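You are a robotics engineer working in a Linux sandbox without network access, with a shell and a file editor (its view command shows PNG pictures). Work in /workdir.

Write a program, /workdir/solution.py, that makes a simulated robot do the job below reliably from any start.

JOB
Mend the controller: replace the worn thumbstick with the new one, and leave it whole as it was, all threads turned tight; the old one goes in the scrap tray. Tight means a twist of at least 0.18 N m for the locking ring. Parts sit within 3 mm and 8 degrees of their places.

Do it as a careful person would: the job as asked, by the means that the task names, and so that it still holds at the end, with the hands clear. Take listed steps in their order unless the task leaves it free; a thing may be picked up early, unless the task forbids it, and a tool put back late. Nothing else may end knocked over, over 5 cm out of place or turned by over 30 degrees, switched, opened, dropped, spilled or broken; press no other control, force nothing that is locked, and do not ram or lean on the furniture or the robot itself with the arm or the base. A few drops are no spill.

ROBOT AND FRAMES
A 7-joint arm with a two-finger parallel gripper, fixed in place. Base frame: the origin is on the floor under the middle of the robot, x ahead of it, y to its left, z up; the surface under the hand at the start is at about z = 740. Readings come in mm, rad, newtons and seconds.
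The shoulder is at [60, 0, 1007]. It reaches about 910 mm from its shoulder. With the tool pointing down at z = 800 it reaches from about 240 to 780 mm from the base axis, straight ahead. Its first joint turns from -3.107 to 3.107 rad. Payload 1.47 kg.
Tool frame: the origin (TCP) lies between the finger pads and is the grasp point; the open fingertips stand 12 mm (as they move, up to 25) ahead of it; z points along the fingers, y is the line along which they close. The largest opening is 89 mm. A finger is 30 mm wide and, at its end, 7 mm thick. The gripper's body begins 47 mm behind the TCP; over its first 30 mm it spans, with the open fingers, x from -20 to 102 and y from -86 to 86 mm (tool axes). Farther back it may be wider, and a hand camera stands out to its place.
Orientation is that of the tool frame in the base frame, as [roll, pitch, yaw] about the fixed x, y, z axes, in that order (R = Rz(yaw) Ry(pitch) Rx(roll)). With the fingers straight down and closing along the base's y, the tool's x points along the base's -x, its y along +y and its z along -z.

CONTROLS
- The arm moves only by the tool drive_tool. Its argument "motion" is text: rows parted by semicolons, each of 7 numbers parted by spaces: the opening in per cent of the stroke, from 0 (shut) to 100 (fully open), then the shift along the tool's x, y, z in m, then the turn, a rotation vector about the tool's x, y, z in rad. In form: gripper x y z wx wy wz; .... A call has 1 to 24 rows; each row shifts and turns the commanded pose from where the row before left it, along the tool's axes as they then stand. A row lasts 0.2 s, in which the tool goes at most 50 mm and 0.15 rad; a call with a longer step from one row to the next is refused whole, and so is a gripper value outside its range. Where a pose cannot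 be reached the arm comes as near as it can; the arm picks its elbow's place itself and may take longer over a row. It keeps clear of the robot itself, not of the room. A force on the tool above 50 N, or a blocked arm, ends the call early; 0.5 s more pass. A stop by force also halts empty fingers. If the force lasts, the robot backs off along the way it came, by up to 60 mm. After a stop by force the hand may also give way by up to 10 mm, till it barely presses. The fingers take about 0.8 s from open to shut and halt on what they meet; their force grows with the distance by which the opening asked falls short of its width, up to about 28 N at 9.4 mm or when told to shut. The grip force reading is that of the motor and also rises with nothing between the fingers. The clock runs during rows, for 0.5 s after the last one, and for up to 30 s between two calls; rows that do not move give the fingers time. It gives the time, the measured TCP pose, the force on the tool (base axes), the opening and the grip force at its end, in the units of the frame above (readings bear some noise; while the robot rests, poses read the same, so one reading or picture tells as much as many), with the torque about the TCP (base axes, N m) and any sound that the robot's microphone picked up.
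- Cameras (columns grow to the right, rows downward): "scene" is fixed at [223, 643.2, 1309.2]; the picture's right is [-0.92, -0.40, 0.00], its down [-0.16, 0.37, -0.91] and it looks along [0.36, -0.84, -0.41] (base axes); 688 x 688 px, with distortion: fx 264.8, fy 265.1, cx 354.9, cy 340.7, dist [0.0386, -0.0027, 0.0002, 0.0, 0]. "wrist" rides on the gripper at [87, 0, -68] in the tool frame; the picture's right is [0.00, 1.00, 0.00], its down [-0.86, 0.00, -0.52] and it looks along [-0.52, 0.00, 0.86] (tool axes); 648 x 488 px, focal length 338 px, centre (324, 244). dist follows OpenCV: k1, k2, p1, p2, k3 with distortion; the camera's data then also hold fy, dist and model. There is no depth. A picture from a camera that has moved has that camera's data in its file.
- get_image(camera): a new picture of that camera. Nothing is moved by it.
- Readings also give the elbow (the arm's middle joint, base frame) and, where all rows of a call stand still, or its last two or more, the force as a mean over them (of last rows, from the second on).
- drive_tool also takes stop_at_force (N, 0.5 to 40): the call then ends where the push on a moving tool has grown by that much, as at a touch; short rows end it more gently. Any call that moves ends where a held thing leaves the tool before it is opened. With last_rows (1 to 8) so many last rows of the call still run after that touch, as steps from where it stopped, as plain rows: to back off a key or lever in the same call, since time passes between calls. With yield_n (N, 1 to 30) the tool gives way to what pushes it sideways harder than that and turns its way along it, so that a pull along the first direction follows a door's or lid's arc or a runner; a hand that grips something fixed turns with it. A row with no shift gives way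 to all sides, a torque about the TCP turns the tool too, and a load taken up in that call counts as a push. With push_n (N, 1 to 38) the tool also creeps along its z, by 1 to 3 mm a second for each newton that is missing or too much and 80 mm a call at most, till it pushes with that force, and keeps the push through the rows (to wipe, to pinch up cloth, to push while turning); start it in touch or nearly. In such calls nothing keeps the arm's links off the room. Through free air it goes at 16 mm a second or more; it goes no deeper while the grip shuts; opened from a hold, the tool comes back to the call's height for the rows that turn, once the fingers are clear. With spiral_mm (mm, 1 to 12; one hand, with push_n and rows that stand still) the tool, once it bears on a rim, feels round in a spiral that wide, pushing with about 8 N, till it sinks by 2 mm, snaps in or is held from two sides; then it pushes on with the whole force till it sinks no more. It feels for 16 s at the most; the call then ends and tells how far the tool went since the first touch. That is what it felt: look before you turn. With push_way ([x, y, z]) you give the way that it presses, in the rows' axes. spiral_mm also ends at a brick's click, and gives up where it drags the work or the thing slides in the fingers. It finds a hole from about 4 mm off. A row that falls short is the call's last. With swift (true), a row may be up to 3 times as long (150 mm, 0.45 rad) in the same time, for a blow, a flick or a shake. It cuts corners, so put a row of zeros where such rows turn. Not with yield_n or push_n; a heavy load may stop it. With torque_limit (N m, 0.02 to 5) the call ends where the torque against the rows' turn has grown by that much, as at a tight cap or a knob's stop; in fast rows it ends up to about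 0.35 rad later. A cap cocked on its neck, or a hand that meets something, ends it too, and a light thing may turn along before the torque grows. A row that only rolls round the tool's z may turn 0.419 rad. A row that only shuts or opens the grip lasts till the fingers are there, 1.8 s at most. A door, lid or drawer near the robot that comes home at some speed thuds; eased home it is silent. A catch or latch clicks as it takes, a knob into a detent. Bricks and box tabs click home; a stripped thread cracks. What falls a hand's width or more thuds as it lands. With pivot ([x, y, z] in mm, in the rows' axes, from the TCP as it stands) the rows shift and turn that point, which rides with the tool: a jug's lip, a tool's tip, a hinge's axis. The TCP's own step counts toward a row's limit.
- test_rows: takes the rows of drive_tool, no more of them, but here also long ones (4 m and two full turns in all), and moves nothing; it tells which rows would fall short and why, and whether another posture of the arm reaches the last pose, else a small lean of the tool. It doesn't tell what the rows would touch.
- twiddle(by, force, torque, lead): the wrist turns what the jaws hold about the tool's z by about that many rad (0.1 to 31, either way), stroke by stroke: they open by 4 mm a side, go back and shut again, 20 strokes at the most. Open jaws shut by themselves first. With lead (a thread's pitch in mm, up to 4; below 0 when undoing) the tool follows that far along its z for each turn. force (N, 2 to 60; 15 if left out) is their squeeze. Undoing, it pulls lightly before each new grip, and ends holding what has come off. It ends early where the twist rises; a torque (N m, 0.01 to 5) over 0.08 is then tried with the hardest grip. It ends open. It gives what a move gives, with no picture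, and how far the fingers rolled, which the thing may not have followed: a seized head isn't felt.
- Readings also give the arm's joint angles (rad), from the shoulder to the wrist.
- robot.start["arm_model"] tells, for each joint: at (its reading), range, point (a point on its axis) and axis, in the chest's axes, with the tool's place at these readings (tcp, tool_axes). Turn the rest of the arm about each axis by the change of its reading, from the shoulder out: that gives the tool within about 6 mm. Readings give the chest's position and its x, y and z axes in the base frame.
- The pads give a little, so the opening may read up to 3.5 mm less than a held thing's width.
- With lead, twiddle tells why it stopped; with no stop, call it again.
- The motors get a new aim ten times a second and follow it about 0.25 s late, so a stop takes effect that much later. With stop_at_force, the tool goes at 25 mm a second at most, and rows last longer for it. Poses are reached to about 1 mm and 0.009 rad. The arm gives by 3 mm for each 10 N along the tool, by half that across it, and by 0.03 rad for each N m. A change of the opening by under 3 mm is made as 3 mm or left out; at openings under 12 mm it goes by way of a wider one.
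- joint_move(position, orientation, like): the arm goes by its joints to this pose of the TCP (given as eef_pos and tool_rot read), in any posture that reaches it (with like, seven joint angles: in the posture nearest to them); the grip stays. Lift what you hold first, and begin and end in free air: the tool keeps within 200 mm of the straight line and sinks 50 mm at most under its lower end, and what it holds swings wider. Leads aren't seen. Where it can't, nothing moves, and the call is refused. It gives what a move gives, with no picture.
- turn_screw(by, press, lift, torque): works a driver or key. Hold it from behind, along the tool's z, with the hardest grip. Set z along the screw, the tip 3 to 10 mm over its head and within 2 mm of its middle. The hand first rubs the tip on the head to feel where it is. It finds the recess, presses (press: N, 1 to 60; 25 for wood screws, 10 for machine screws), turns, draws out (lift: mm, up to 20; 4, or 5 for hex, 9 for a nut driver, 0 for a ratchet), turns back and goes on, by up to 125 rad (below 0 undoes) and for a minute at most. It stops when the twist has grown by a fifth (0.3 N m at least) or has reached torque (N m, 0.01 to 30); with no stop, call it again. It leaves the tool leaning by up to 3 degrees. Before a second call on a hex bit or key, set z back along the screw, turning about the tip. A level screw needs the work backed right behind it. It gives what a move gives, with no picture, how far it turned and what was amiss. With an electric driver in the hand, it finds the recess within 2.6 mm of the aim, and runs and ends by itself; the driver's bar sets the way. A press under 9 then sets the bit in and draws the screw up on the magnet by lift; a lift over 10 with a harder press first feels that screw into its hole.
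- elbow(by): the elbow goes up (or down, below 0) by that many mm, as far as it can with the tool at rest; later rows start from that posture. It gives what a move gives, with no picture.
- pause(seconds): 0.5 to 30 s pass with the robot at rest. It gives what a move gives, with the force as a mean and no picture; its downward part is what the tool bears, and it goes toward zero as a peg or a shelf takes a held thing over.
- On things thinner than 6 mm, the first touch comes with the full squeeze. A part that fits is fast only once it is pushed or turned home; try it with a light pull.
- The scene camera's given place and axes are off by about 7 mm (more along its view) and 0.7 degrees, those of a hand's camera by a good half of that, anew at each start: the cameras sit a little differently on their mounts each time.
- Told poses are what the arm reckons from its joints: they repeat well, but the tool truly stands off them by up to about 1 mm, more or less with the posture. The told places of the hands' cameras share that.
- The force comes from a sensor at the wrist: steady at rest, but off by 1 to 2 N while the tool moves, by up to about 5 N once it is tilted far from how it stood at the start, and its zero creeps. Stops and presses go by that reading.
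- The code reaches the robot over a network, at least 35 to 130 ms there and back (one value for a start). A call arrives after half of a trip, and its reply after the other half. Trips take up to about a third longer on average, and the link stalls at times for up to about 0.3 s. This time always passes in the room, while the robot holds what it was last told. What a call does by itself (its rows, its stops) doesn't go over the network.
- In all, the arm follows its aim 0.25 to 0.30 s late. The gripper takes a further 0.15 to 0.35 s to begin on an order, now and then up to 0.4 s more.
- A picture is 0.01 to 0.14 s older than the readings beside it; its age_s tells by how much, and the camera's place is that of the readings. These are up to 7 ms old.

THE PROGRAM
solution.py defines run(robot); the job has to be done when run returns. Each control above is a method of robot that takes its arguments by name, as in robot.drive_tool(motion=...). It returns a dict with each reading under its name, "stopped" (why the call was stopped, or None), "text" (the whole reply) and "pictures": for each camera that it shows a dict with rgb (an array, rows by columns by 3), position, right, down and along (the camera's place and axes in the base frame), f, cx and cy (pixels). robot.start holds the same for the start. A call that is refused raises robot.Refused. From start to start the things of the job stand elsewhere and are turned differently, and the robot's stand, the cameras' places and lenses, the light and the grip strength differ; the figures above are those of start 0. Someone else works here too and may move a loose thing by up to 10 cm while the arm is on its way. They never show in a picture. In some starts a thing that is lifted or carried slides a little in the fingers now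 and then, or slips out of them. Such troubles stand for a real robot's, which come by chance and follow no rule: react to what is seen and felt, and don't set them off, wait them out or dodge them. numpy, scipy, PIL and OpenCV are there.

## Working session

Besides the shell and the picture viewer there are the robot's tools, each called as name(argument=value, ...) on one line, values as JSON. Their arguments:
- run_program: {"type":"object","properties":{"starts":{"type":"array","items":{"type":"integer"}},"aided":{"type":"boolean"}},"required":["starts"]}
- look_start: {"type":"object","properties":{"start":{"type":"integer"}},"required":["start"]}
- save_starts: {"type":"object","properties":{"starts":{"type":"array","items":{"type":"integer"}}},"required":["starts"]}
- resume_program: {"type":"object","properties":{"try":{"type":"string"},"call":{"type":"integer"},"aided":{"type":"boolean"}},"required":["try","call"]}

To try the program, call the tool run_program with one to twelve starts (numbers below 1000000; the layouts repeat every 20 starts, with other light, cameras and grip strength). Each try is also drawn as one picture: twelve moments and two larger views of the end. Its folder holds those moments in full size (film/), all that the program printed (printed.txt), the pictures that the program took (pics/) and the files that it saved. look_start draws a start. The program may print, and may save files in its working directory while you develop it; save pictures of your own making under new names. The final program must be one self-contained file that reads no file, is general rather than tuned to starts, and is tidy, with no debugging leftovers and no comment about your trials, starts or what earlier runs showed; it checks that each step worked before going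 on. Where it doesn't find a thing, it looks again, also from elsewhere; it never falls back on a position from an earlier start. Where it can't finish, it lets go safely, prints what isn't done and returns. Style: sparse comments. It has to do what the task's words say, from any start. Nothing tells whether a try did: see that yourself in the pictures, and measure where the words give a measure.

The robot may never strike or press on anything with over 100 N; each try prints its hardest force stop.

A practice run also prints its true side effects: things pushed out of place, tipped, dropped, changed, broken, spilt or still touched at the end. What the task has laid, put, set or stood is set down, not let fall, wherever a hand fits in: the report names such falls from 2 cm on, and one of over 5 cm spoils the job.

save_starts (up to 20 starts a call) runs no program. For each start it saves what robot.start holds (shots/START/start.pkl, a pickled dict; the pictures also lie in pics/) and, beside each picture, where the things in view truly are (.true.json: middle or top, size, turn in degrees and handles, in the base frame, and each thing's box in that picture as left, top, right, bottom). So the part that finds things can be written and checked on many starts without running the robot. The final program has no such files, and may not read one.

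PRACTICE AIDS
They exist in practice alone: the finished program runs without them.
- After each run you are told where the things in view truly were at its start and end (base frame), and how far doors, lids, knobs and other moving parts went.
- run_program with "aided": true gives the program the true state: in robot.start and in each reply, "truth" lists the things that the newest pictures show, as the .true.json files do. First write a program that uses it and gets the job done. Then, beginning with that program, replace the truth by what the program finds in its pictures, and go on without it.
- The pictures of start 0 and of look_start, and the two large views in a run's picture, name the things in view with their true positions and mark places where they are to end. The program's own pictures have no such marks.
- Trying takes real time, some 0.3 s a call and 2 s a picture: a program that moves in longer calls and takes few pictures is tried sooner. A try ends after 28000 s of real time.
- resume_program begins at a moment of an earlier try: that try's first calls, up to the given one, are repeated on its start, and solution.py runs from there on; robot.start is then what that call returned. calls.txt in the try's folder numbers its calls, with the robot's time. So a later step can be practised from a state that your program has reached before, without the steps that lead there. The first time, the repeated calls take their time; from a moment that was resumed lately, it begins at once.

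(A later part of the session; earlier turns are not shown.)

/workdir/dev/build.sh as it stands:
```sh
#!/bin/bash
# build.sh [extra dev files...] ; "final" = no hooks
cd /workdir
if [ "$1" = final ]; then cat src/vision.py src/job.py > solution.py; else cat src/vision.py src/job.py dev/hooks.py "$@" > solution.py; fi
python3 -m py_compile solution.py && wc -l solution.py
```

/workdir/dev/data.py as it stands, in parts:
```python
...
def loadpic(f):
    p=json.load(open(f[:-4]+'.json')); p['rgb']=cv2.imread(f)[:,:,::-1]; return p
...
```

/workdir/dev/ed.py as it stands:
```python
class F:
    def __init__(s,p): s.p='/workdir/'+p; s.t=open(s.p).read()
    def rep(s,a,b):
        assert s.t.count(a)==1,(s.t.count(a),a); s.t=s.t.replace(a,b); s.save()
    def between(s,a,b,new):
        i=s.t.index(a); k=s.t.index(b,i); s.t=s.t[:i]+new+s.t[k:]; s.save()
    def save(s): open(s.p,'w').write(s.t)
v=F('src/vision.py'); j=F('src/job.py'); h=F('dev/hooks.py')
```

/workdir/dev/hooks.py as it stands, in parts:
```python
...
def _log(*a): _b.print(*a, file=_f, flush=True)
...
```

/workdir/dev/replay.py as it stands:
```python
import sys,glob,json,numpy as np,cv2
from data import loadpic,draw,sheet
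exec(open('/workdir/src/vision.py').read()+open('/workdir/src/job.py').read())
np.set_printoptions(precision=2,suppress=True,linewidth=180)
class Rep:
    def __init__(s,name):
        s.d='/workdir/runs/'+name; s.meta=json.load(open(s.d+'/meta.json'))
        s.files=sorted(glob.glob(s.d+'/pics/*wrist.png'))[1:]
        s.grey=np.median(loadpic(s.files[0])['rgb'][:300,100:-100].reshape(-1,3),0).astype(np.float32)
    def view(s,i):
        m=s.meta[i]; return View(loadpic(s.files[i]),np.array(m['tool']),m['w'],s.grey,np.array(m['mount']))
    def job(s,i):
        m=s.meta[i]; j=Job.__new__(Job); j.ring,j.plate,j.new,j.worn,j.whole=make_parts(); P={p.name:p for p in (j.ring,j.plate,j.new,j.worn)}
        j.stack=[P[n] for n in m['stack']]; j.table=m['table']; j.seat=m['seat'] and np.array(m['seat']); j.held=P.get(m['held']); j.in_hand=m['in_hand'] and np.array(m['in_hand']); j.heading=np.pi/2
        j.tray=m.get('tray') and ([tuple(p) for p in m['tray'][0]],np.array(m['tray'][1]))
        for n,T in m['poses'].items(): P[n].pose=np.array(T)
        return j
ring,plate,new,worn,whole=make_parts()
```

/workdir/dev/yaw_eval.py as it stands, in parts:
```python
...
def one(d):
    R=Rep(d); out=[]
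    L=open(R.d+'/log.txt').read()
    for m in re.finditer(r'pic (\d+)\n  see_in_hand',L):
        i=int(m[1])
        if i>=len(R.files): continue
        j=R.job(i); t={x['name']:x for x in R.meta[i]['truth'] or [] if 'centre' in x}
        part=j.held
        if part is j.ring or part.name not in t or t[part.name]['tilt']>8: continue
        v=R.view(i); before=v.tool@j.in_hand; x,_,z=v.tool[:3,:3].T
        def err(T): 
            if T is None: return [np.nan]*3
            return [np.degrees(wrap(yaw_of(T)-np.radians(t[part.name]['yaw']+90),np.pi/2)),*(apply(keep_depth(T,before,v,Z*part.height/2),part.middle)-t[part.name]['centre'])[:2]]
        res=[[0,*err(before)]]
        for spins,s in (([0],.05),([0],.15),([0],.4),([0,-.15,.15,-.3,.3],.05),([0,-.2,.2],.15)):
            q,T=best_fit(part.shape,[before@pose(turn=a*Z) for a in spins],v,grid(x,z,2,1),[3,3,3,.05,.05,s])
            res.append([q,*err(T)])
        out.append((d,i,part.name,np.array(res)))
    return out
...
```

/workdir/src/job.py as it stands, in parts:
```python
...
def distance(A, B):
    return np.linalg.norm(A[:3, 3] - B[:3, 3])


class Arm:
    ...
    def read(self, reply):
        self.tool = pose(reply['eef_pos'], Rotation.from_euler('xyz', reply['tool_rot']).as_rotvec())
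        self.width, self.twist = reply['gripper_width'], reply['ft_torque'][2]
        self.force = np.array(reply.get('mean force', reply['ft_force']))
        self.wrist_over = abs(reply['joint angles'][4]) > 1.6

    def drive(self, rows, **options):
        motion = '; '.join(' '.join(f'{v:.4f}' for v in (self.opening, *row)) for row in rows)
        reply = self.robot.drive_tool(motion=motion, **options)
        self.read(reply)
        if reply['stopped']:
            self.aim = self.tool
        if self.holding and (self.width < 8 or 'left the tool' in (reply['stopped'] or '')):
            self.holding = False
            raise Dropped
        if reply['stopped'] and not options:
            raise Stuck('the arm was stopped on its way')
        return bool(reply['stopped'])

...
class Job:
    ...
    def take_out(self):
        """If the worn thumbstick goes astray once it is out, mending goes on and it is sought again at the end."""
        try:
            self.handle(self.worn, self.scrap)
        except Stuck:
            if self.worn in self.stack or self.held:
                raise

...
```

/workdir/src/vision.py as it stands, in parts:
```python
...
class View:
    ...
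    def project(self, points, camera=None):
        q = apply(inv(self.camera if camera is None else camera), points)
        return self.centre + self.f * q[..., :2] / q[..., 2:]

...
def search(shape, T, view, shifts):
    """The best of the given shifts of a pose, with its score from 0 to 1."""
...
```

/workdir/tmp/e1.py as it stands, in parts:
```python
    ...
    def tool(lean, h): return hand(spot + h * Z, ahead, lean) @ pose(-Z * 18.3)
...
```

run_program(starts=[700,701,702,703,704,705,707,709,710,711,713,719], aided=true)

```text
start 700: the program ran to its end; ended at 498 s after 272 calls; force stops 0; side effects: none; picture: runs/047_start700/film.png
truly, at the start (base frame, mm): new thumbstick middle [528.0, 260.0, 759.0], turned -98.0 degrees; face plate middle [625.0, 150.0, 784.0], turned -90.0 degrees; locking ring middle [625.0, 150.0, 777.0], turned -90.0 degrees; worn thumbstick middle [630.0, 150.0, 785.0], turned -90.0 degrees; scrap tray top [625.0, -70.0, 744.0], turned -90.0 degrees; scrap tray middle [625.0, -70.0, 752.0], turned -90.0 degrees; controller body middle [587.0, 150.0, 763.0], turned -90.0 degrees
truly, at the end (base frame, mm): new thumbstick middle [629.0, 150.0, 785.0], turned 179.0 degrees; face plate middle [624.0, 150.0, 784.0], turned -91.0 degrees; locking ring middle [624.0, 150.0, 777.0], turned -92.0 degrees; worn thumbstick middle [624.0, -71.0, 759.0], turned -89.0 degrees; scrap tray top [625.0, -70.0, 744.0], turned -90.0 degrees; scrap tray middle [625.0, -70.0, 752.0], turned -90.0 degrees; controller body middle [586.0, 151.0, 763.0], turned -92.0 degrees; leaflet middle [859.0, 93.0, 873.0], turned -96.0 degrees; spares tray middle [528.0, 260.0, 746.0], turned -104.0 degrees
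The controller is mended.

start 701: the program ran to its end; ended at 462 s after 262 calls; force stops 0; side effects: none; picture: runs/047_start701/film.png
truly, at the start (base frame, mm): new thumbstick middle [687.0, 368.0, 759.0], turned -49.0 degrees; face plate middle [675.0, 200.0, 784.0], turned -90.0 degrees; locking ring middle [675.0, 200.0, 777.0], turned -90.0 degrees; worn thumbstick middle [680.0, 200.0, 785.0], turned -90.0 degrees; scrap tray top [675.0, -20.0, 744.0], turned -90.0 degrees
truly, at the end (base frame, mm): new thumbstick middle [679.0, 200.0, 785.0], turned 88.0 degrees; face plate middle [675.0, 200.0, 784.0], turned -91.0 degrees; locking ring middle [674.0, 200.0, 777.0], turned -94.0 degrees; worn thumbstick middle [674.0, -22.0, 759.0], turned -90.0 degrees; scrap tray top [675.0, -20.0, 744.0], turned -90.0 degrees; scrap tray middle [675.0, -20.0, 752.0], turned -90.0 degrees; controller body middle [636.0, 201.0, 763.0], turned -92.0 degrees
The controller is mended.

start 702: the program ran to its end; ended at 500 s after 289 calls; force stops 0; side effects: none; picture: runs/047_start702/film.png
truly, at the start (base frame, mm): new thumbstick middle [614.0, 376.0, 759.0], turned -75.0 degrees; face plate middle [725.0, 200.0, 784.0], turned -90.0 degrees; locking ring middle [725.0, 200.0, 777.0], turned -90.0 degrees; worn thumbstick middle [730.0, 200.0, 785.0], turned -90.0 degrees; scrap tray top [725.0, -20.0, 744.0], turned -90.0 degrees; controller body middle [687.0, 200.0, 763.0], turned -90.0 degrees; spares tray middle [614.0, 376.0, 746.0], turned -81.0 degrees
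truly, at the end (base frame, mm): new thumbstick middle [730.0, 199.0, 785.0], turned -92.0 degrees; face plate middle [726.0, 199.0, 784.0], turned -90.0 degrees; locking ring middle [725.0, 199.0, 777.0], turned -91.0 degrees; worn thumbstick middle [725.0, -22.0, 759.0], turned -95.0 degrees; scrap tray top [725.0, -20.0, 744.0], turned -90.0 degrees; scrap tray middle [725.0, -20.0, 752.0], turned -90.0 degrees; controller body middle [687.0, 201.0, 763.0], turned -92.0 degrees
The controller is mended.

start 703: the program ran to its end; ended at 413 s after 241 calls; force stops 0; side effects: none; picture: runs/047_start703/film.png
truly, at the start (base frame, mm): new thumbstick middle [561.0, 423.0, 759.0], turned -117.0 degrees; face plate middle [625.0, 200.0, 784.0], turned -90.0 degrees; locking ring middle [625.0, 200.0, 777.0], turned -90.0 degrees; worn thumbstick middle [630.0, 200.0, 785.0], turned -90.0 degrees; scrap tray top [625.0, -20.0, 744.0], turned -90.0 degrees; controller body middle [587.0, 200.0, 763.0], turned -90.0 degrees; scrap tray middle [625.0, -20.0, 752.0], turned -90.0 degrees; spares tray middle [561.0, 423.0, 746.0], turned -123.0 degrees
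truly, at the end (base frame, mm): new thumbstick middle [629.0, 199.0, 785.0], turned -92.0 degrees; face plate middle [624.0, 199.0, 784.0], turned -91.0 degrees; locking ring middle [625.0, 200.0, 777.0], turned -93.0 degrees; worn thumbstick middle [624.0, -22.0, 759.0], turned -90.0 degrees; scrap tray top [625.0, -20.0, 744.0], turned -90.0 degrees; scrap tray middle [625.0, -20.0, 752.0], turned -90.0 degrees; controller body middle [587.0, 201.0, 763.0], turned -92.0 degrees; leaflet middle [815.0, 169.0, 873.0], turned -92.0 degrees
The controller is mended.

start 704: the program ran to its end; ended at 451 s after 262 calls; force stops 0; side effects: none; picture: runs/047_start704/film.png
truly, at the start (base frame, mm): new thumbstick middle [715.0, 323.0, 759.0], turned -81.0 degrees; face plate middle [675.0, 150.0, 784.0], turned -90.0 degrees; locking ring middle [675.0, 150.0, 777.0], turned -90.0 degrees; worn thumbstick middle [680.0, 150.0, 785.0], turned -90.0 degrees; scrap tray top [675.0, -70.0, 744.0], turned -90.0 degrees; scrap tray middle [675.0, -70.0, 752.0], turned -90.0 degrees
truly, at the end (base frame, mm): new thumbstick middle [679.0, 149.0, 785.0], turned -92.0 degrees; face plate middle [674.0, 149.0, 784.0], turned -92.0 degrees; locking ring middle [674.0, 149.0, 777.0], turned -91.0 degrees; worn thumbstick middle [673.0, -70.0, 759.0], turned -89.0 degrees; scrap tray top [675.0, -70.0, 744.0], turned -90.0 degrees; scrap tray middle [675.0, -70.0, 752.0], turned -90.0 degrees; controller body middle [636.0, 150.0, 763.0], turned -92.0 degrees
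The controller is mended.

start 705: the program ran to its end; ended at 624 s after 278 calls; force stops 0; side effects: none; picture: runs/047_start705/film.png
truly, at the start (base frame, mm): new thumbstick middle [601.0, 295.0, 759.0], turned -51.0 degrees; face plate middle [675.0, 150.0, 784.0], turned -90.0 degrees; locking ring middle [675.0, 150.0, 777.0], turned -90.0 degrees; worn thumbstick middle [680.0, 150.0, 785.0], turned -90.0 degrees; scrap tray top [675.0, -70.0, 744.0], turned -90.0 degrees; spares tray middle [601.0, 295.0, 746.0], turned -57.0 degrees; controller body middle [637.0, 150.0, 763.0], turned -90.0 degrees
truly, at the end (base frame, mm): new thumbstick middle [680.0, 150.0, 785.0], turned -91.0 degrees; face plate middle [675.0, 150.0, 784.0], turned -91.0 degrees; locking ring middle [675.0, 150.0, 777.0], turned -91.0 degrees; worn thumbstick middle [674.0, -74.0, 759.0], turned -89.0 degrees; scrap tray top [675.0, -70.0, 744.0], turned -90.0 degrees; scrap tray middle [675.0, -70.0, 752.0], turned -90.0 degrees; controller body middle [637.0, 151.0, 763.0], turned -92.0 degrees
The controller is mended.

start 707: the program ran to its end; ended at 478 s after 271 calls; force stops 0; side effects: none; picture: runs/047_start707/film.png
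truly, at the start (base frame, mm): new thumbstick middle [653.0, 380.0, 759.0], turned -124.0 degrees; face plate middle [725.0, 150.0, 784.0], turned -90.0 degrees; locking ring middle [725.0, 150.0, 777.0], turned -90.0 degrees; worn thumbstick middle [730.0, 150.0, 785.0], turned -90.0 degrees; scrap tray top [725.0, -70.0, 744.0], turned -90.0 degrees
truly, at the end (base frame, mm): new thumbstick middle [729.0, 149.0, 785.0], turned -92.0 degrees; face plate middle [724.0, 149.0, 784.0], turned -91.0 degrees; locking ring middle [724.0, 149.0, 777.0], turned -93.0 degrees; worn thumbstick middle [723.0, -83.0, 753.0], turned 95.0 degrees; scrap tray top [724.0, -70.0, 744.0], turned -89.0 degrees; scrap tray middle [724.0, -70.0, 752.0], turned -89.0 degrees; controller body middle [686.0, 151.0, 763.0], turned -92.0 degrees
The controller is mended.

start 709: the program ran to its end; ended at 446 s after 260 calls; force stops 0; side effects: none; picture: runs/047_start709/film.png
truly, at the start (base frame, mm): new thumbstick middle [569.0, 348.0, 759.0], turned -57.0 degrees; face plate middle [625.0, 100.0, 784.0], turned -90.0 degrees; locking ring middle [625.0, 100.0, 777.0], turned -90.0 degrees; worn thumbstick middle [630.0, 100.0, 785.0], turned -90.0 degrees; scrap tray top [625.0, -120.0, 744.0], turned -90.0 degrees; controller body middle [587.0, 100.0, 763.0], turned -90.0 degrees; scrap tray middle [625.0, -120.0, 752.0], turned -90.0 degrees
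truly, at the end (base frame, mm): new thumbstick middle [631.0, 99.0, 785.0], turned -3.0 degrees; face plate middle [626.0, 99.0, 784.0], turned -92.0 degrees; locking ring middle [625.0, 99.0, 777.0], turned -92.0 degrees; worn thumbstick middle [625.0, -123.0, 759.0], turned -90.0 degrees; scrap tray top [625.0, -120.0, 744.0], turned -90.0 degrees; scrap tray middle [625.0, -120.0, 752.0], turned -90.0 degrees; controller body middle [588.0, 101.0, 763.0], turned -92.0 degrees; leaflet middle [796.0, 78.0, 873.0], turned -93.0 degrees
The controller is mended.

start 710: the program ran to its end; ended at 434 s after 246 calls; force stops 0; side effects: none; picture: runs/047_start710/film.png
truly, at the start (base frame, mm): new thumbstick middle [617.0, 335.0, 759.0], turned -74.0 degrees; face plate middle [625.0, 100.0, 784.0], turned -90.0 degrees; locking ring middle [625.0, 100.0, 777.0], turned -90.0 degrees; worn thumbstick middle [630.0, 100.0, 785.0], turned -90.0 degrees; scrap tray top [625.0, -120.0, 744.0], turned -90.0 degrees; scrap tray middle [625.0, -120.0, 752.0], turned -90.0 degrees; controller body middle [587.0, 100.0, 763.0], turned -90.0 degrees
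truly, at the end (base frame, mm): new thumbstick middle [630.0, 99.0, 785.0], turned -92.0 degrees; face plate middle [625.0, 99.0, 784.0], turned -92.0 degrees; locking ring middle [625.0, 99.0, 777.0], turned -94.0 degrees; worn thumbstick middle [624.0, -122.0, 759.0], turned -89.0 degrees; scrap tray top [625.0, -120.0, 744.0], turned -90.0 degrees; scrap tray middle [625.0, -120.0, 752.0], turned -90.0 degrees; controller body middle [587.0, 101.0, 763.0], turned -92.0 degrees
The controller is mended.

start 711: the program ran to its end; ended at 449 s after 264 calls; force stops 0; side effects: none; picture: runs/047_start711/film.png
truly, at the start (base frame, mm): new thumbstick middle [667.0, 364.0, 759.0], turned -121.0 degrees; face plate middle [725.0, 200.0, 784.0], turned -90.0 degrees; locking ring middle [725.0, 200.0, 777.0], turned -90.0 degrees; worn thumbstick middle [730.0, 200.0, 785.0], turned -90.0 degrees; scrap tray top [725.0, -20.0, 744.0], turned -90.0 degrees; scrap tray middle [725.0, -20.0, 752.0], turned -90.0 degrees
truly, at the end (base frame, mm): new thumbstick middle [730.0, 200.0, 785.0], turned -92.0 degrees; face plate middle [725.0, 200.0, 784.0], turned -91.0 degrees; locking ring middle [725.0, 200.0, 777.0], turned -90.0 degrees; worn thumbstick middle [726.0, -29.0, 753.0], turned -88.0 degrees; scrap tray top [725.0, -20.0, 744.0], turned -90.0 degrees; scrap tray middle [725.0, -20.0, 752.0], turned -90.0 degrees; controller body middle [687.0, 201.0, 763.0], turned -92.0 degrees
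The controller is mended.

start 713: the program ran to its end; ended at 451 s after 261 calls; force stops 0; side effects: none; picture: runs/047_start713/film.png
truly, at the start (base frame, mm): new thumbstick middle [669.0, 284.0, 759.0], turned -89.0 degrees; face plate middle [675.0, 150.0, 784.0], turned -90.0 degrees; locking ring middle [675.0, 150.0, 777.0], turned -90.0 degrees; worn thumbstick middle [680.0, 150.0, 785.0], turned -90.0 degrees; scrap tray top [675.0, -70.0, 744.0], turned -90.0 degrees
truly, at the end (base frame, mm): new thumbstick middle [680.0, 149.0, 785.0], turned -92.0 degrees; face plate middle [675.0, 149.0, 784.0], turned -92.0 degrees; locking ring middle [675.0, 149.0, 777.0], turned -87.0 degrees; worn thumbstick middle [675.0, -72.0, 759.0], turned -89.0 degrees; scrap tray top [675.0, -70.0, 744.0], turned -90.0 degrees; scrap tray middle [675.0, -70.0, 752.0], turned -90.0 degrees; controller body middle [637.0, 150.0, 763.0], turned -92.0 degrees
The controller is mended.

start 719: the program ran to its end; ended at 1126 s after 745 calls; force stops 0; side effects: none; picture: runs/047_start719/film.png
truly, at the start (base frame, mm): new thumbstick middle [676.0, 446.0, 759.0], turned -104.0 degrees; face plate middle [725.0, 200.0, 784.0], turned -90.0 degrees; locking ring middle [725.0, 200.0, 777.0], turned -90.0 degrees; worn thumbstick middle [730.0, 200.0, 785.0], turned -90.0 degrees; scrap tray top [725.0, -20.0, 744.0], turned -90.0 degrees
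truly, at the end (base frame, mm): new thumbstick middle [525.0, 199.0, 755.0], turned -92.0 degrees; face plate middle [567.0, 320.0, 749.0], turned -88.0 degrees; locking ring middle [624.0, 68.0, 746.0], turned -84.0 degrees; worn thumbstick middle [704.0, 200.0, 782.0], turned -90.0 degrees; scrap tray top [725.0, -20.0, 744.0], turned -90.0 degrees; controller body middle [686.0, 201.0, 763.0], turned -90.0 degrees; scrap tray middle [725.0, -20.0, 752.0], turned -90.0 degrees; spares tray middle [676.0, 446.0, 746.0], turned -110.0 degrees
Stopped: could not put the new thumbstick in its place. Not done: fit the new thumbstick; put the face plate back; screw the locking ring tight; leave the worn thumbstick in the scrap tray.
```

```bash
cd /workdir && grep -H "PROVOKED" runs/047*/log.txt | cut -c6-70 | tr '\n' ';'; echo; sed -n '/PICK worn/,$p' runs/047_start719/log.txt | grep -v "^   #" | cut -c1-150 | head -48
```

```text
047_start700/log.txt:PROVOKED [624.4 115.9 854.7];047_start701/log.txt:PROVOKED [634.6 326.  851.6];047_start702/log.txt:PROVOKED [725.2 202.2 851.9];047_start703/log.txt:PROVOKED [622.5 -34.  896.2];047_start704/log.txt:PROVOKED [568.5 282.1 786. ];047_start705/log.txt:PROVOKED [588.5 151.8 852.3];047_start707/log.txt:PROVOKED [729.3 122.5 856.6];047_start709/log.txt:PROVOKED [574.1 319.9 852. ];047_start710/log.txt:PROVOKED [530.7 228.7 851.2];047_start711/log.txt:PROVOKED [727.9 144.3 862.2];047_start713/log.txt:PROVOKED [583.   14.7 851. ];047_start719/log.txt:PROVOKED [730.1 197.2 850.5];
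PICK worn thumbstick
  see_controller True [0.65] ('[725.1 197.9 768.7] y1.7 t0.0', [687.0, 199.0, 763.0], -89.0)
  see worn thumbstick True [0.65] ('[730.1 198.1 769.1] y1.7 t0.0', 'ERR [ 0.1 -1.9 -1.3] yaw 0.7 tilt 0.0/0')
  reach_down  [] 1.1
  see_controller True [0.64] ('[724.6 200.7 768.7] y2.3 t0.0', [687.0, 199.0, 763.0], -89.0)
  see worn thumbstick True [0.64] ('[729.6 200.9 769.1] y2.3 t0.0', 'ERR [-0.4  0.9 -1.3] yaw 1.3 tilt 0.0/0')
  hold worn thumbstick  [] (array([ 3.6,  0. , -0.6]), 'ERR [-0.7  0.9 -1.3] yaw 1.3 tilt 0.0/0')
SCRAP worn thumbstick
PROVOKED [730.1 197.2 850.5]
!! scrap worn thumbstick Dropped 
HUNT worn thumbstick
   confirm 0.53 [716.4 190.3 778.5] y-120.7 t28.0 ERR [-2.1 -3.6  3.4] yaw 24.3 tilt 28.0/20
   confirm 0.44 [715.2 199.3 768.9] y113.4 t97.3 ERR [  3.7 -13.2 -21. ] yaw -11.6 tilt 97.3/20
   confirm 0.49 [716.1 191.7 778. ] y-113.9 t20.3 ERR [-1.2 -3.7  3.7] yaw 31.1 tilt 20.3/20
   confirm 0.42 [715.5 196.4 781.6] y48.8 t13.3 ERR [-0.7 -0.7  7.8] yaw 13.8 tilt 13.3/20
   confirm 0.34 [730.2 198.1 784.2] y85.4 t115.2 ERR [ 16.2 -13.1 -10. ] yaw -39.6 tilt 115.2/20
   confirm 0.32 [713.4 196.3 782.1] y63.9 t8.1 ERR [-1.4 -0.8  8.5] yaw 28.9 tilt 8.1/20
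   confirm 0.41 [698.3 184.4 781.7] y172.8 t99.8 ERR [-1.5 -7.7 -8.8] yaw -42.2 tilt 99.8/20
   confirm 0.31 [711.5 194.5 782.2] y34.1 t9.4 ERR [-2.2 -1.2  8.7] yaw -0.9 tilt 9.4/20
   confirm 0.44 [718.4 195.7 772.1] y113.4 t114.1 ERR [  5.7 -15.6 -21.9] yaw -11.6 tilt 114.1/20
   confirm 0.32 [734.2 187.2 767.1] y-74.1 t60.4 ERR [  8.8 -13.3 -13.6] yaw -19.1 tilt 60.4/20
   confirm 0.44 [713.6 195.  784.3] y-108.7 t19.9 ERR [-3.5 -0.2 10.1] yaw 36.3 tilt 19.9/20
   confirm 0.43 [719.8 197.5 790.8] y103.2 t126.9 ERR [ 12.2 -10.8  -6. ] yaw -21.8 tilt 126.9/20
   confirm 0.34 [718.2 196.4 776.5] y63.2 t84.4 ERR [ 19.5  -4.3 -10.1] yaw 28.2 tilt 84.4/20
   confirm 0.44 [728.  192.7 786.5] y175.0 t45.5 ERR [ 4.9 -2.8  8.8] yaw -40.0 tilt 45.5/20
   confirm 0.46 [716.8 196.7 779.6] y61.7 t13.2 ERR [ 0.5 -1.3  5.8] yaw 26.7 tilt 13.2/20
   confirm 0.39 [699.  186.8 786.1] y-159.5 t97.5 ERR [-0.1 -7.1 -3.8] yaw -14.5 tilt 97.5/20
   confirm 0.37 [710.9 189.5 781.9] y99.4 t19.4 ERR [-2.8 -3.7  7.7] yaw -25.6 tilt 19.4/20
   confirm 0.61 [711.2 194.2 780.4] y33.8 t8.7 ERR [-2.6 -1.8  6.9] yaw -1.2 tilt 8.7/20
   confirm 0.48 [713.  192.4 784.8] y-149.5 t22.2 ERR [-3.5 -1.3 10.3] yaw -4.5 tilt 22.2/20
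   confirm 0.59 [721.7 190.3 769.4] y39.0 t2.9 ERR [ 8.1 -8.1 -4.1] yaw 4.0 tilt 2.9/20
  hunt worn thumbstick  [0.87, 0.73, 0.69, 0.69, 0.5, 0.74, 0.61, 0.0] ('[711.2 194.2 780.4] y33.8 t8.7', 'ERR [-2.6 -1.8  6.9] yaw -1.2 tilt 8.7/20')
PICK worn thumbstick
  see worn thumbstick True [0.59] ('[712.5 200.  783.3] y34.7 t9.4', 'ERR [-1.2  4.2  9.7] yaw -0.3 tilt 9.4/20')
  reach_down  [] 0.7
  see worn thumbstick False [0.35] ('[712.5 200.  783.3] y34.7 t9.4', 'ERR [-1.2  4.2  9.7] yaw -0.3 tilt 9.4/20')
  see worn thumbstick False [0.49] ('[712.5 200.  783.3] y34.7 t9.4', 'ERR [-1.2  3.2  9.7] yaw 4.7 tilt 9.4/19')
HUNT worn thumbstick
   confirm 0.40 [719.3 197.  769.8] y111.0 t108.7 ERR [  7.1 -15.8 -22.9] yaw -9.0 tilt 108.7/19
   confirm 0.48 [713.3 191.2 776. ] y118.7 t18.4 ERR [-2.2 -3.9  1.9] yaw -1.3 tilt 18.4/19
   confirm 0.46 [715.7 197.5 776.1] y26.4 t3.0 ERR [ 3.5 -1.3  2.7] yaw -3.6 tilt 3.0/19
   confirm 0.51 [714.6 189.  778.1] y119.7 t25.2 ERR [-1.7 -4.7  3.3] yaw -0.3 tilt 25.2/19
   confirm 0.54 [715.2 198.7 779.8] y29.7 t7.9 ERR [1.7 1.7 6.2] yaw -0.3 tilt 7.9/19
   confirm 0.36 [721.5 174.2 752.1] y131.1 t20.9 ERR [  6.2 -20.1 -22.2] yaw 11.1 tilt 20.9/19
   confirm 0.36 [720.3 193.2 763.7] y30.6 t5.3 ERR [ 7.5 -7.2 -9.7] yaw 0.6 tilt 5.3/19
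   confirm 0.30 [751.3 189.6 764.4] y173.5 t45.2 ERR [ 27.9  -9.6 -13.3] yaw -36.5 tilt 45.2/19
   confirm 0.44 [720.5 194.9 770.6] y101.6 t114.3 ERR [  8.3 -17.4 -23.4] yaw -18.4 tilt 114.3/19
   confirm 0.40 [719.4 178.8 765.5] y89.5 t110.6 ERR [ 19.4 -24.7 -27.7] yaw -30.5 tilt 110.6/19
```

```bash
cd /workdir && sed -n '/PROVOKED/,$p' runs/047_start719/log.txt | grep -v "^   #" | grep -v confirm | cut -c1-175 | sed 's/\[\(0\.[0-9]*, \)\{3,\}[0-9.]*\]//' | sed -n '4,40p'; cd dev && cat > sheet719.py <<'E'
from replay import *
R=Rep('047_start719'); L=open(R.d+'/log.txt').read(); import re
i0=int(re.search(r'pic (\d+)',L[L.index('PROVOKED'):])[1]); tiles=[]
for i in range(i0,min(i0+21,len(R.files))):
    v=R.view(i); c=np.array([720,198,782.]); dist=np.linalg.norm(c-v.camera[:3,3]); p=v.project(c); r=int(38*v.f/dist)
    im=cv2.copyMakeBorder(loadpic(R.files[i])['rgb'],300,300,300,300,0); x,y=np.clip(p.astype(int),-150,[790,630])+300
    tile=cv2.resize(im[y-r:y+r,x-r:x+r],(190,190),interpolation=cv2.INTER_CUBIC).copy(); cv2.putText(tile,str(i),(3,14),0,0.5,(255,255,0),1); tiles.append(tile)
while len(tiles)%7: tiles.append(tiles[0]*0)
cv2.imwrite('/tmp/s719.png',np.vstack([np.hstack(tiles[i:i+7]) for i in range(0,len(tiles),7)])[...,::-1])
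E
OMP_NUM_THREADS=1 python3 sheet719.py
```

```text
  hunt worn thumbstick   ('[711.2 194.2 780.4] y33.8 t8.7', 'ERR [-2.6 -1.8  6.9] yaw -1.2 tilt 8.7/20')
PICK worn thumbstick
  see worn thumbstick True [0.59] ('[712.5 200.  783.3] y34.7 t9.4', 'ERR [-1.2  4.2  9.7] yaw -0.3 tilt 9.4/20')
  reach_down  [] 0.7
  see worn thumbstick False [0.35] ('[712.5 200.  783.3] y34.7 t9.4', 'ERR [-1.2  4.2  9.7] yaw -0.3 tilt 9.4/20')
  see worn thumbstick False [0.49] ('[712.5 200.  783.3] y34.7 t9.4', 'ERR [-1.2  3.2  9.7] yaw 4.7 tilt 9.4/19')
HUNT worn thumbstick
  hunt worn thumbstick   ('[714.  193.4 783.3] y-152.5 t17.0', 'ERR [-0.5 -1.6  9.2] yaw -2.5 tilt 17.0/19')
  reach_down  [] 0.7
  see worn thumbstick False [0.48] ('[714.  193.4 783.3] y-152.5 t17.0', 'ERR [-0.5 -1.6  9.2] yaw -2.5 tilt 17.0/19')
  see worn thumbstick False [0.4] ('[714.  193.4 783.3] y-152.5 t17.0', 'ERR [-0.5 -1.6  9.2] yaw -3.5 tilt 17.0/20')
HUNT worn thumbstick
  hunt worn thumbstick   ('[716.3 197.7 777.4] y-57.4 t17.3', 'ERR [-1.1 -0.9  3.3] yaw 1.6 tilt 17.3/20')
  reach_down  [] 0.6
  see worn thumbstick True [0.64] ('[717.3 197.1 772.1] y-56.0 t18.3', 'ERR [-0.3 -1.7 -2. ] yaw 3.0 tilt 18.3/20')
!! pick worn thumbstick Stuck the arm was stopped on its way
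PICK new thumbstick
  see new thumbstick True [1.0] ('[674.4 443.  738.3] y77.0 t1.6', 'ERR [-1.3 -2.7 -6.1] yaw 1.0 tilt 1.6/0')
  reach_down  [] 0.5
  see new thumbstick True [0.82, 0.81] ('[674.8 443.6 740.9] y77.7 t3.4', 'ERR [-0.6 -1.8 -3.5] yaw 1.7 tilt 3.4/0')
  hold new thumbstick  [] (array([ 4.2, -0.1,  2.5]), 'ERR [ 0.  -0.8 -1.7] yaw 1.7 tilt 3.4/0')
INSERT new thumbstick
PARK new thumbstick
  see_in_hand True [0.98] (array([4. , 0.2, 2.4]), array([30.5,  0.2]), 'ERR [-0.5 -0.4 -0.7] yaw -0.2 tilt 0.7/3')
  see new thumbstick True [1.0] ('[523.  198.9 738. ] y76.9 t1.2', 'ERR [-1.7 -1.  -2.4] yaw -0.1 tilt 1.2/0')
 = park True
 = insert False
PICK new thumbstick
  see new thumbstick True [1.0] ('[523.4 197.6 737.2] y76.9 t1.1', 'ERR [-1.4 -2.2 -3.2] yaw -0.1 tilt 1.1/0')
  reach_down  [] 0.7
  see new thumbstick True [0.95] ('[523.7 199.1 738. ] y77.4 t1.2', 'ERR [-1.2 -0.6 -2.4] yaw 0.4 tilt 1.2/0')
  hold new thumbstick  [] (array([ 2.3, -0. , -1.1]), 'ERR [-1.3 -0.2 -1.7] yaw 0.4 tilt 1.2/1')
INSERT new thumbstick
  see_in_hand True [0.82] (array([ 2.6, -0.3, -0.7]), array([ 1., -1.]), 'ERR [-0.6  0.4 -1.5] yaw 0.8 tilt 1.4/0')
  see_controller True [0.52] ('[724.1 200.9 768.7] y1.5 t0.0', [688.0, 201.0, 763.0], -90.0)
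  see_in_hand True [0.86] (array([ 2.3, -0.2, -1.2]), array([1.5, 0.2]), 'ERR [-1.1  0.3 -2.7] yaw 0.7 tilt 1.4/1')
  see_controller True [0.65] ('[724.6 201.7 768.7] y0.4 t0.0', [688.0, 201.0, 763.0], -90.0)
```

View /tmp/s719.png

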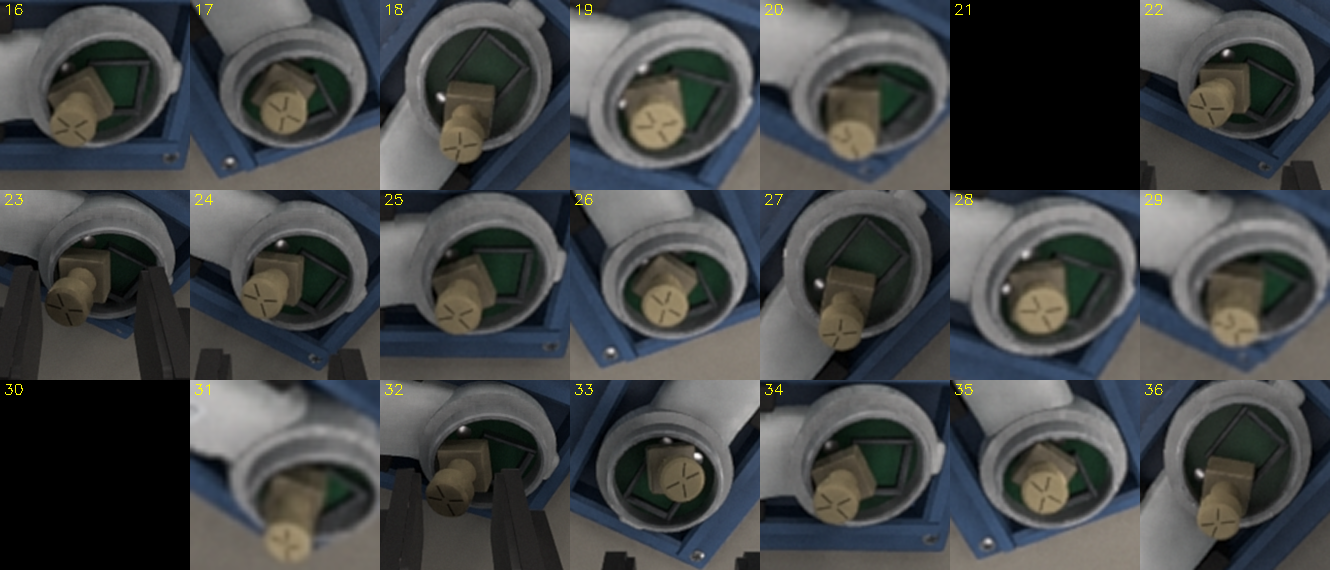

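```bash
cd /workdir && grep -n -B9 "!! pick worn" runs/047_start719/log.txt | sed 's/ q \[[^]]*\]//' | cut -c1-260; grep -n "touch_table\|calibrate" runs/047_start719/log.txt | cut -c1-200;  grep -h "touch_table" runs/04[3467]*/log.txt | awk '{printf "%.1f ", $NF}'; grep -B4 touch_table runs/047_start719/log.txt | sed 's/ q \[[^]]*\]//' | cut -c1-200
```

```text
254-  hunt worn thumbstick  [0.53, 0.73, 0.61, 0.51, 0.54, 0.76, 0.67, 0.0] ('[716.3 197.7 777.4] y-57.4 t17.3', 'ERR [-1.1 -0.9  3.3] yaw 1.6 tilt 17.3/20')
255-   #153 t294 [709.1, 198.3, 870.6] [3.142, 0.0, -1.667] e [ 0.2 -0.1  0.3] F [-0.3, 0.1, -0.2] T [0.0, -0.04, 0.0] w 23.6 
256-   #154 t294 [708.8, 198.2, 852.6] [3.136, 0.0, -1.663] e [-0.1 -0.2  0.3] F [-0.2, 0.0, -0.5] T [0.01, -0.03, 0.0] w 23.6 
257-   #155 t297 [708.6, 198.5, 829.8] [3.136, 0.0, -1.663] e [-0.2  0.1 -0.5] F [-0.1, 0.1, -0.7] T [0.0, -0.01, 0.0] w 23.6 stop_at_force=4 
258-   #156 t298 [709.2, 198.3, 820.8] [-3.133, 0.0, -1.654] e [ 0.3 -0.1  0.5] F [0.2, 0.3, -0.3] T [-0.04, 0.02, 0.0] w 23.6 stop_at_force=4 
259-  reach_down  [] 0.6
260-   #157 pic 37
261-  see worn thumbstick True [0.64] ('[717.3 197.1 772.1] y-56.0 t18.3', 'ERR [-0.3 -1.7 -2. ] yaw 3.0 tilt 18.3/20')
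262-   #158 t300 [710.1, 198.8, 827.5] [-3.126, 0.002, -1.655] e [1.2 0.4 7.2] F [-0.61, -0.04, 3.17] T [0.0, -0.01, 0.0] w 0.0 STOP stopped in row 1: the held thing left the tool; the commanded pose is 
263:!! pick worn thumbstick Stuck the arm was stopped on its way
13:  touch_table  [] 738.6999999999999
24:  calibrate  [0.99, 0.94, 0.99, 0.96] ('[724.7 199.4 768.7] y0.4 t0.0', array([-3.47, -5.11,  7.75]), 'ERR [-0.3 -0.6 -1.3] yaw 0.4 tilt 0.0/0')
740.0 739.5 740.0 740.1 740.5 740.1 740.1 740.2 740.1 740.0 740.1 740.2 739.4 739.9 740.0 740.2 740.1 739.9 741.0 740.2 740.4 740.8 739.6 739.5 740.3 740.3 740.2 740.5 739.0 740.7 740.2 740.2 739.9 740.9 740.8 740.3 739.9 740.3 739.4 740.2 740.1 738.7   survey  [0.18, 1.0, 0.98, 0.98, 0.38, 0.49, 0.44, 0.0] ('[730.1 197.7 771.1] y0.1 t0.5', '[685.8 448.4 738.2] y78.9 t0.4', array([728., -23.]), np.float64(90.10019024721524))
   #9 t19 [624.1, 67.5, 851.7] [-3.138, -0.002, 1.571] e [ 0.1 -0.5 -0.3] F [-0.4, -0.2, 0.0] T [0.02, -0.05, -0.01] w 0.0 
   #10 t20 [623.8, 68.2, 786.4] [-3.138, -0.002, 1.571] e [-0.2  0.2  0.2] F [-0.2, 0.2, -0.1] T [-0.02, -0.03, 0.0] w 0.0 
   #11 t24 [624.5, 67.9, 762.9] [3.14, 0.005, 1.571] e [ 0.5 -0.1 12.7] F [-0.4, 0.1, -0.1] T [-0.01, -0.03, 0.01] w 0.0 stop_at_force=2.5 STOP stopped in row 18: touch
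  touch_table  [] 738.6999999999999
```

```bash
cd /workdir/dev && python3 - <<'E'
from ed import *
j.rep("        if reply['stopped'] and not options:\n","        if reply['stopped'] and np.any(rows) and not options:\n")
j.rep("            if self.worn in self.stack or self.held:\n","            if distance(self.worn.pose, self.seat) < 28 or self.held:\n")
E
cat > x_neck.py <<'E'
# lets a part go once while it is right over the controller
_plan = [None]
_drive = Arm.drive
def _drive2(s, rows, **o):
    j = _job[0]
    if _plan[0] is None:
        r = np.random.default_rng(int(s.robot.start['pictures']['wrist']['rgb'].sum()) + 11)
        _plan[0] = r.choice(['worn thumbstick'] * 4 + ['new thumbstick'] * 4 + ['face plate'] * 2 + ['locking ring'] * 2)
    if s.holding and not o and j.held is not None and j.held.name == _plan[0] and j.held not in j.stack and np.hypot(*(s.tool - j.seat)[:2, 3]) < 12 and np.any(rows):
        w = min(100, (s.width + 8) / 0.888); _plan[0] = 'done'
        R = [(0, *r) for r in rows[:1]] + [(w, *r) for r in rows[1:2]] + [(w, 0, 0, 0, 0, 0, 0)] * 4
        s.read(s.robot.drive_tool(motion='; '.join(' '.join(f'{v:.4f}' for v in r) for r in R)))
        s.aim = s.tool; s.holding = False; _log('PROVOKED', j.held.name, s.tool[:3, 3])
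        raise Dropped
    return _drive(s, rows, **o)
Arm.drive = _drive2
E
cd .. && dev/build.sh dev/x_neck.py
```

```text
1307 solution.py
```

run_program(starts=[719,740,742,743,745,749,750,753,754,756], aided=true)

```text
start 719: the program ran to its end; ended at 506 s after 281 calls; force stops 0; side effects: none; picture: runs/048_start719/film.png
truly, at the start (base frame, mm): new thumbstick middle [676.0, 446.0, 759.0], turned -104.0 degrees; face plate middle [725.0, 200.0, 784.0], turned -90.0 degrees; locking ring middle [725.0, 200.0, 777.0], turned -90.0 degrees; worn thumbstick middle [730.0, 200.0, 785.0], turned -90.0 degrees; scrap tray top [725.0, -20.0, 744.0], turned -90.0 degrees
truly, at the end (base frame, mm): new thumbstick middle [730.0, 199.0, 785.0], turned -1.0 degrees; face plate middle [724.0, 199.0, 784.0], turned -93.0 degrees; locking ring middle [725.0, 199.0, 777.0], turned -93.0 degrees; worn thumbstick middle [723.0, -22.0, 759.0], turned -89.0 degrees; scrap tray top [725.0, -20.0, 744.0], turned -90.0 degrees; scrap tray middle [725.0, -20.0, 752.0], turned -90.0 degrees; controller body middle [687.0, 200.0, 763.0], turned -92.0 degrees
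The controller is mended.

start 740: the program ran to its end; ended at 478 s after 274 calls; force stops 0; side effects: none; picture: runs/048_start740/film.png
truly, at the start (base frame, mm): new thumbstick middle [528.0, 260.0, 759.0], turned -98.0 degrees; face plate middle [625.0, 150.0, 784.0], turned -90.0 degrees; locking ring middle [625.0, 150.0, 777.0], turned -90.0 degrees; worn thumbstick middle [630.0, 150.0, 785.0], turned -90.0 degrees; scrap tray top [625.0, -70.0, 744.0], turned -90.0 degrees; spares tray middle [528.0, 260.0, 746.0], turned -104.0 degrees
truly, at the end (base frame, mm): new thumbstick middle [630.0, 149.0, 785.0], turned -92.0 degrees; face plate middle [625.0, 149.0, 784.0], turned -91.0 degrees; locking ring middle [625.0, 149.0, 777.0], turned -90.0 degrees; worn thumbstick middle [625.0, -73.0, 753.0], turned 169.0 degrees; scrap tray top [625.0, -70.0, 744.0], turned -90.0 degrees; scrap tray middle [625.0, -70.0, 752.0], turned -90.0 degrees; controller body middle [587.0, 151.0, 763.0], turned -92.0 degrees; leaflet middle [859.0, 93.0, 873.0], turned -96.0 degrees; spares tray middle [528.0, 260.0, 746.0], turned -104.0 degrees
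The controller is mended.

start 742: the program ran to its end; ended at 810 s after 434 calls; force stops 0; side effects: none; picture: runs/048_start742/film.png
truly, at the start (base frame, mm): new thumbstick middle [614.0, 376.0, 759.0], turned -75.0 degrees; face plate middle [725.0, 200.0, 784.0], turned -90.0 degrees; locking ring middle [725.0, 200.0, 777.0], turned -90.0 degrees; worn thumbstick middle [730.0, 200.0, 785.0], turned -90.0 degrees; scrap tray top [725.0, -20.0, 744.0], turned -90.0 degrees; scrap tray middle [725.0, -20.0, 752.0], turned -90.0 degrees
truly, at the end (base frame, mm): new thumbstick middle [729.0, 199.0, 785.0], turned -92.0 degrees; face plate middle [724.0, 199.0, 784.0], turned -92.0 degrees; locking ring middle [724.0, 199.0, 777.0], turned -90.0 degrees; worn thumbstick middle [727.0, -30.0, 753.0], turned 100.0 degrees; scrap tray top [726.0, -20.0, 744.0], turned -90.0 degrees; scrap tray middle [726.0, -20.0, 752.0], turned -90.0 degrees; controller body middle [686.0, 201.0, 763.0], turned -92.0 degrees
The controller is mended.

start 743: the program ran to its end; ended at 437 s after 242 calls; force stops 0; side effects: none; picture: runs/048_start743/film.png
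truly, at the start (base frame, mm): new thumbstick middle [561.0, 423.0, 759.0], turned -117.0 degrees; face plate middle [625.0, 200.0, 784.0], turned -90.0 degrees; locking ring middle [625.0, 200.0, 777.0], turned -90.0 degrees; worn thumbstick middle [630.0, 200.0, 785.0], turned -90.0 degrees; scrap tray top [625.0, -20.0, 744.0], turned -90.0 degrees; controller body middle [587.0, 200.0, 763.0], turned -90.0 degrees; scrap tray middle [625.0, -20.0, 752.0], turned -90.0 degrees
truly, at the end (base frame, mm): new thumbstick middle [631.0, 199.0, 785.0], turned -92.0 degrees; face plate middle [626.0, 199.0, 784.0], turned -92.0 degrees; locking ring middle [625.0, 199.0, 777.0], turned -93.0 degrees; worn thumbstick middle [625.0, -22.0, 759.0], turned -89.0 degrees; scrap tray top [625.0, -20.0, 744.0], turned -90.0 degrees; scrap tray middle [625.0, -20.0, 752.0], turned -90.0 degrees; controller body middle [587.0, 201.0, 763.0], turned -92.0 degrees; leaflet middle [815.0, 169.0, 873.0], turned -92.0 degrees
The controller is mended.

start 745: the program ran to its end; ended at 465 s after 270 calls; force stops 0; side effects: none; picture: runs/048_start745/film.png
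truly, at the start (base frame, mm): new thumbstick middle [601.0, 295.0, 759.0], turned -51.0 degrees; face plate middle [675.0, 150.0, 784.0], turned -90.0 degrees; locking ring middle [675.0, 150.0, 777.0], turned -90.0 degrees; worn thumbstick middle [680.0, 150.0, 785.0], turned -90.0 degrees; scrap tray top [675.0, -70.0, 744.0], turned -90.0 degrees; controller body middle [637.0, 150.0, 763.0], turned -90.0 degrees
truly, at the end (base frame, mm): face plate middle [676.0, 150.0, 784.0], turned -92.0 degrees; locking ring middle [676.0, 150.0, 777.0], turned -92.0 degrees; worn thumbstick middle [676.0, -73.0, 759.0], turned -89.0 degrees; scrap tray top [675.0, -70.0, 744.0], turned -90.0 degrees; scrap tray middle [675.0, -70.0, 752.0], turned -90.0 degrees; controller body middle [638.0, 151.0, 763.0], turned -92.0 degrees
The controller is mended.

start 749: the program ran to its end; ended at 448 s after 253 calls; force stops 0; side effects: none; picture: runs/048_start749/film.png
truly, at the start (base frame, mm): new thumbstick middle [569.0, 348.0, 759.0], turned -57.0 degrees; face plate middle [625.0, 100.0, 784.0], turned -90.0 degrees; locking ring middle [625.0, 100.0, 777.0], turned -90.0 degrees; worn thumbstick middle [630.0, 100.0, 785.0], turned -90.0 degrees; scrap tray top [625.0, -120.0, 744.0], turned -90.0 degrees; controller body middle [587.0, 100.0, 763.0], turned -90.0 degrees; spares tray middle [569.0, 348.0, 746.0], turned -63.0 degrees; leaflet middle [796.0, 78.0, 873.0], turned -93.0 degrees; scrap tray middle [625.0, -120.0, 752.0], turned -90.0 degrees
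truly, at the end (base frame, mm): new thumbstick middle [630.0, 99.0, 785.0], turned -93.0 degrees; face plate middle [625.0, 99.0, 784.0], turned -93.0 degrees; locking ring middle [626.0, 99.0, 777.0], turned 6.0 degrees; worn thumbstick middle [625.0, -120.0, 759.0], turned -80.0 degrees; scrap tray top [625.0, -120.0, 744.0], turned -90.0 degrees; scrap tray middle [625.0, -120.0, 752.0], turned -90.0 degrees; controller body middle [588.0, 101.0, 763.0], turned -92.0 degrees; leaflet middle [796.0, 78.0, 873.0], turned -93.0 degrees
The controller is mended.

start 750: the program ran to its end; ended at 428 s after 239 calls; force stops 0; side effects: none; picture: runs/048_start750/film.png
truly, at the start (base frame, mm): new thumbstick middle [617.0, 335.0, 759.0], turned -74.0 degrees; face plate middle [625.0, 100.0, 784.0], turned -90.0 degrees; locking ring middle [625.0, 100.0, 777.0], turned -90.0 degrees; worn thumbstick middle [630.0, 100.0, 785.0], turned -90.0 degrees; scrap tray top [625.0, -120.0, 744.0], turned -90.0 degrees; controller body middle [587.0, 100.0, 763.0], turned -90.0 degrees
truly, at the end (base frame, mm): new thumbstick middle [631.0, 99.0, 785.0], turned -92.0 degrees; face plate middle [626.0, 99.0, 784.0], turned -93.0 degrees; locking ring middle [626.0, 99.0, 777.0], turned -92.0 degrees; worn thumbstick middle [625.0, -122.0, 759.0], turned -100.0 degrees; scrap tray top [625.0, -120.0, 744.0], turned -90.0 degrees; scrap tray middle [625.0, -120.0, 752.0], turned -90.0 degrees; controller body middle [588.0, 100.0, 763.0], turned -92.0 degrees
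The controller is mended.

start 753: the program ran to its end; ended at 482 s after 268 calls; force stops 0; side effects: none; picture: runs/048_start753/film.png
truly, at the start (base frame, mm): new thumbstick middle [669.0, 284.0, 759.0], turned -89.0 degrees; face plate middle [675.0, 150.0, 784.0], turned -90.0 degrees; locking ring middle [675.0, 150.0, 777.0], turned -90.0 degrees; worn thumbstick middle [680.0, 150.0, 785.0], turned -90.0 degrees; scrap tray top [675.0, -70.0, 744.0], turned -90.0 degrees; scrap tray middle [675.0, -70.0, 752.0], turned -90.0 degrees; controller body middle [637.0, 150.0, 763.0], turned -90.0 degrees
truly, at the end (base frame, mm): new thumbstick middle [680.0, 149.0, 785.0], turned 178.0 degrees; face plate middle [675.0, 149.0, 784.0], turned -92.0 degrees; locking ring middle [674.0, 149.0, 777.0], turned -91.0 degrees; worn thumbstick middle [674.0, -73.0, 759.0], turned -89.0 degrees; scrap tray top [675.0, -70.0, 744.0], turned -90.0 degrees; scrap tray middle [675.0, -70.0, 752.0], turned -90.0 degrees; controller body middle [636.0, 151.0, 763.0], turned -92.0 degrees
The controller is mended.

start 754: the program ran to its end; ended at 453 s after 242 calls; force stops 0; side effects: none; picture: runs/048_start754/film.png
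truly, at the start (base frame, mm): new thumbstick middle [670.0, 332.0, 759.0], turned -78.0 degrees; face plate middle [675.0, 200.0, 784.0], turned -90.0 degrees; locking ring middle [675.0, 200.0, 777.0], turned -90.0 degrees; worn thumbstick middle [680.0, 200.0, 785.0], turned -90.0 degrees; scrap tray top [675.0, -20.0, 744.0], turned -90.0 degrees; controller body middle [637.0, 200.0, 763.0], turned -90.0 degrees; scrap tray middle [675.0, -20.0, 752.0], turned -90.0 degrees
truly, at the end (base frame, mm): new thumbstick middle [679.0, 199.0, 785.0], turned -93.0 degrees; face plate middle [675.0, 199.0, 784.0], turned -93.0 degrees; locking ring middle [674.0, 199.0, 777.0], turned -93.0 degrees; worn thumbstick middle [674.0, -22.0, 759.0], turned -90.0 degrees; scrap tray top [675.0, -20.0, 744.0], turned -90.0 degrees; scrap tray middle [675.0, -20.0, 752.0], turned -90.0 degrees; controller body middle [636.0, 201.0, 763.0], turned -92.0 degrees
The controller is mended.

start 756: the program ran to its end; ended at 461 s after 262 calls; force stops 0; side effects: none; picture: runs/048_start756/film.png
truly, at the start (base frame, mm): new thumbstick middle [654.0, 386.0, 759.0], turned -74.0 degrees; face plate middle [625.0, 200.0, 784.0], turned -90.0 degrees; locking ring middle [625.0, 200.0, 777.0], turned -90.0 degrees; worn thumbstick middle [630.0, 200.0, 785.0], turned -90.0 degrees; scrap tray top [625.0, -20.0, 744.0], turned -90.0 degrees; scrap tray middle [625.0, -20.0, 752.0], turned -90.0 degrees; controller body middle [587.0, 200.0, 763.0], turned -90.0 degrees
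truly, at the end (base frame, mm): new thumbstick middle [629.0, 199.0, 785.0], turned -92.0 degrees; face plate middle [625.0, 199.0, 784.0], turned -92.0 degrees; locking ring middle [625.0, 199.0, 777.0], turned -92.0 degrees; worn thumbstick middle [625.0, -26.0, 753.0], turned 91.0 degrees; scrap tray top [625.0, -20.0, 744.0], turned -90.0 degrees; scrap tray middle [625.0, -20.0, 752.0], turned -90.0 degrees; controller body middle [587.0, 201.0, 763.0], turned -92.0 degrees
The controller is mended.
```

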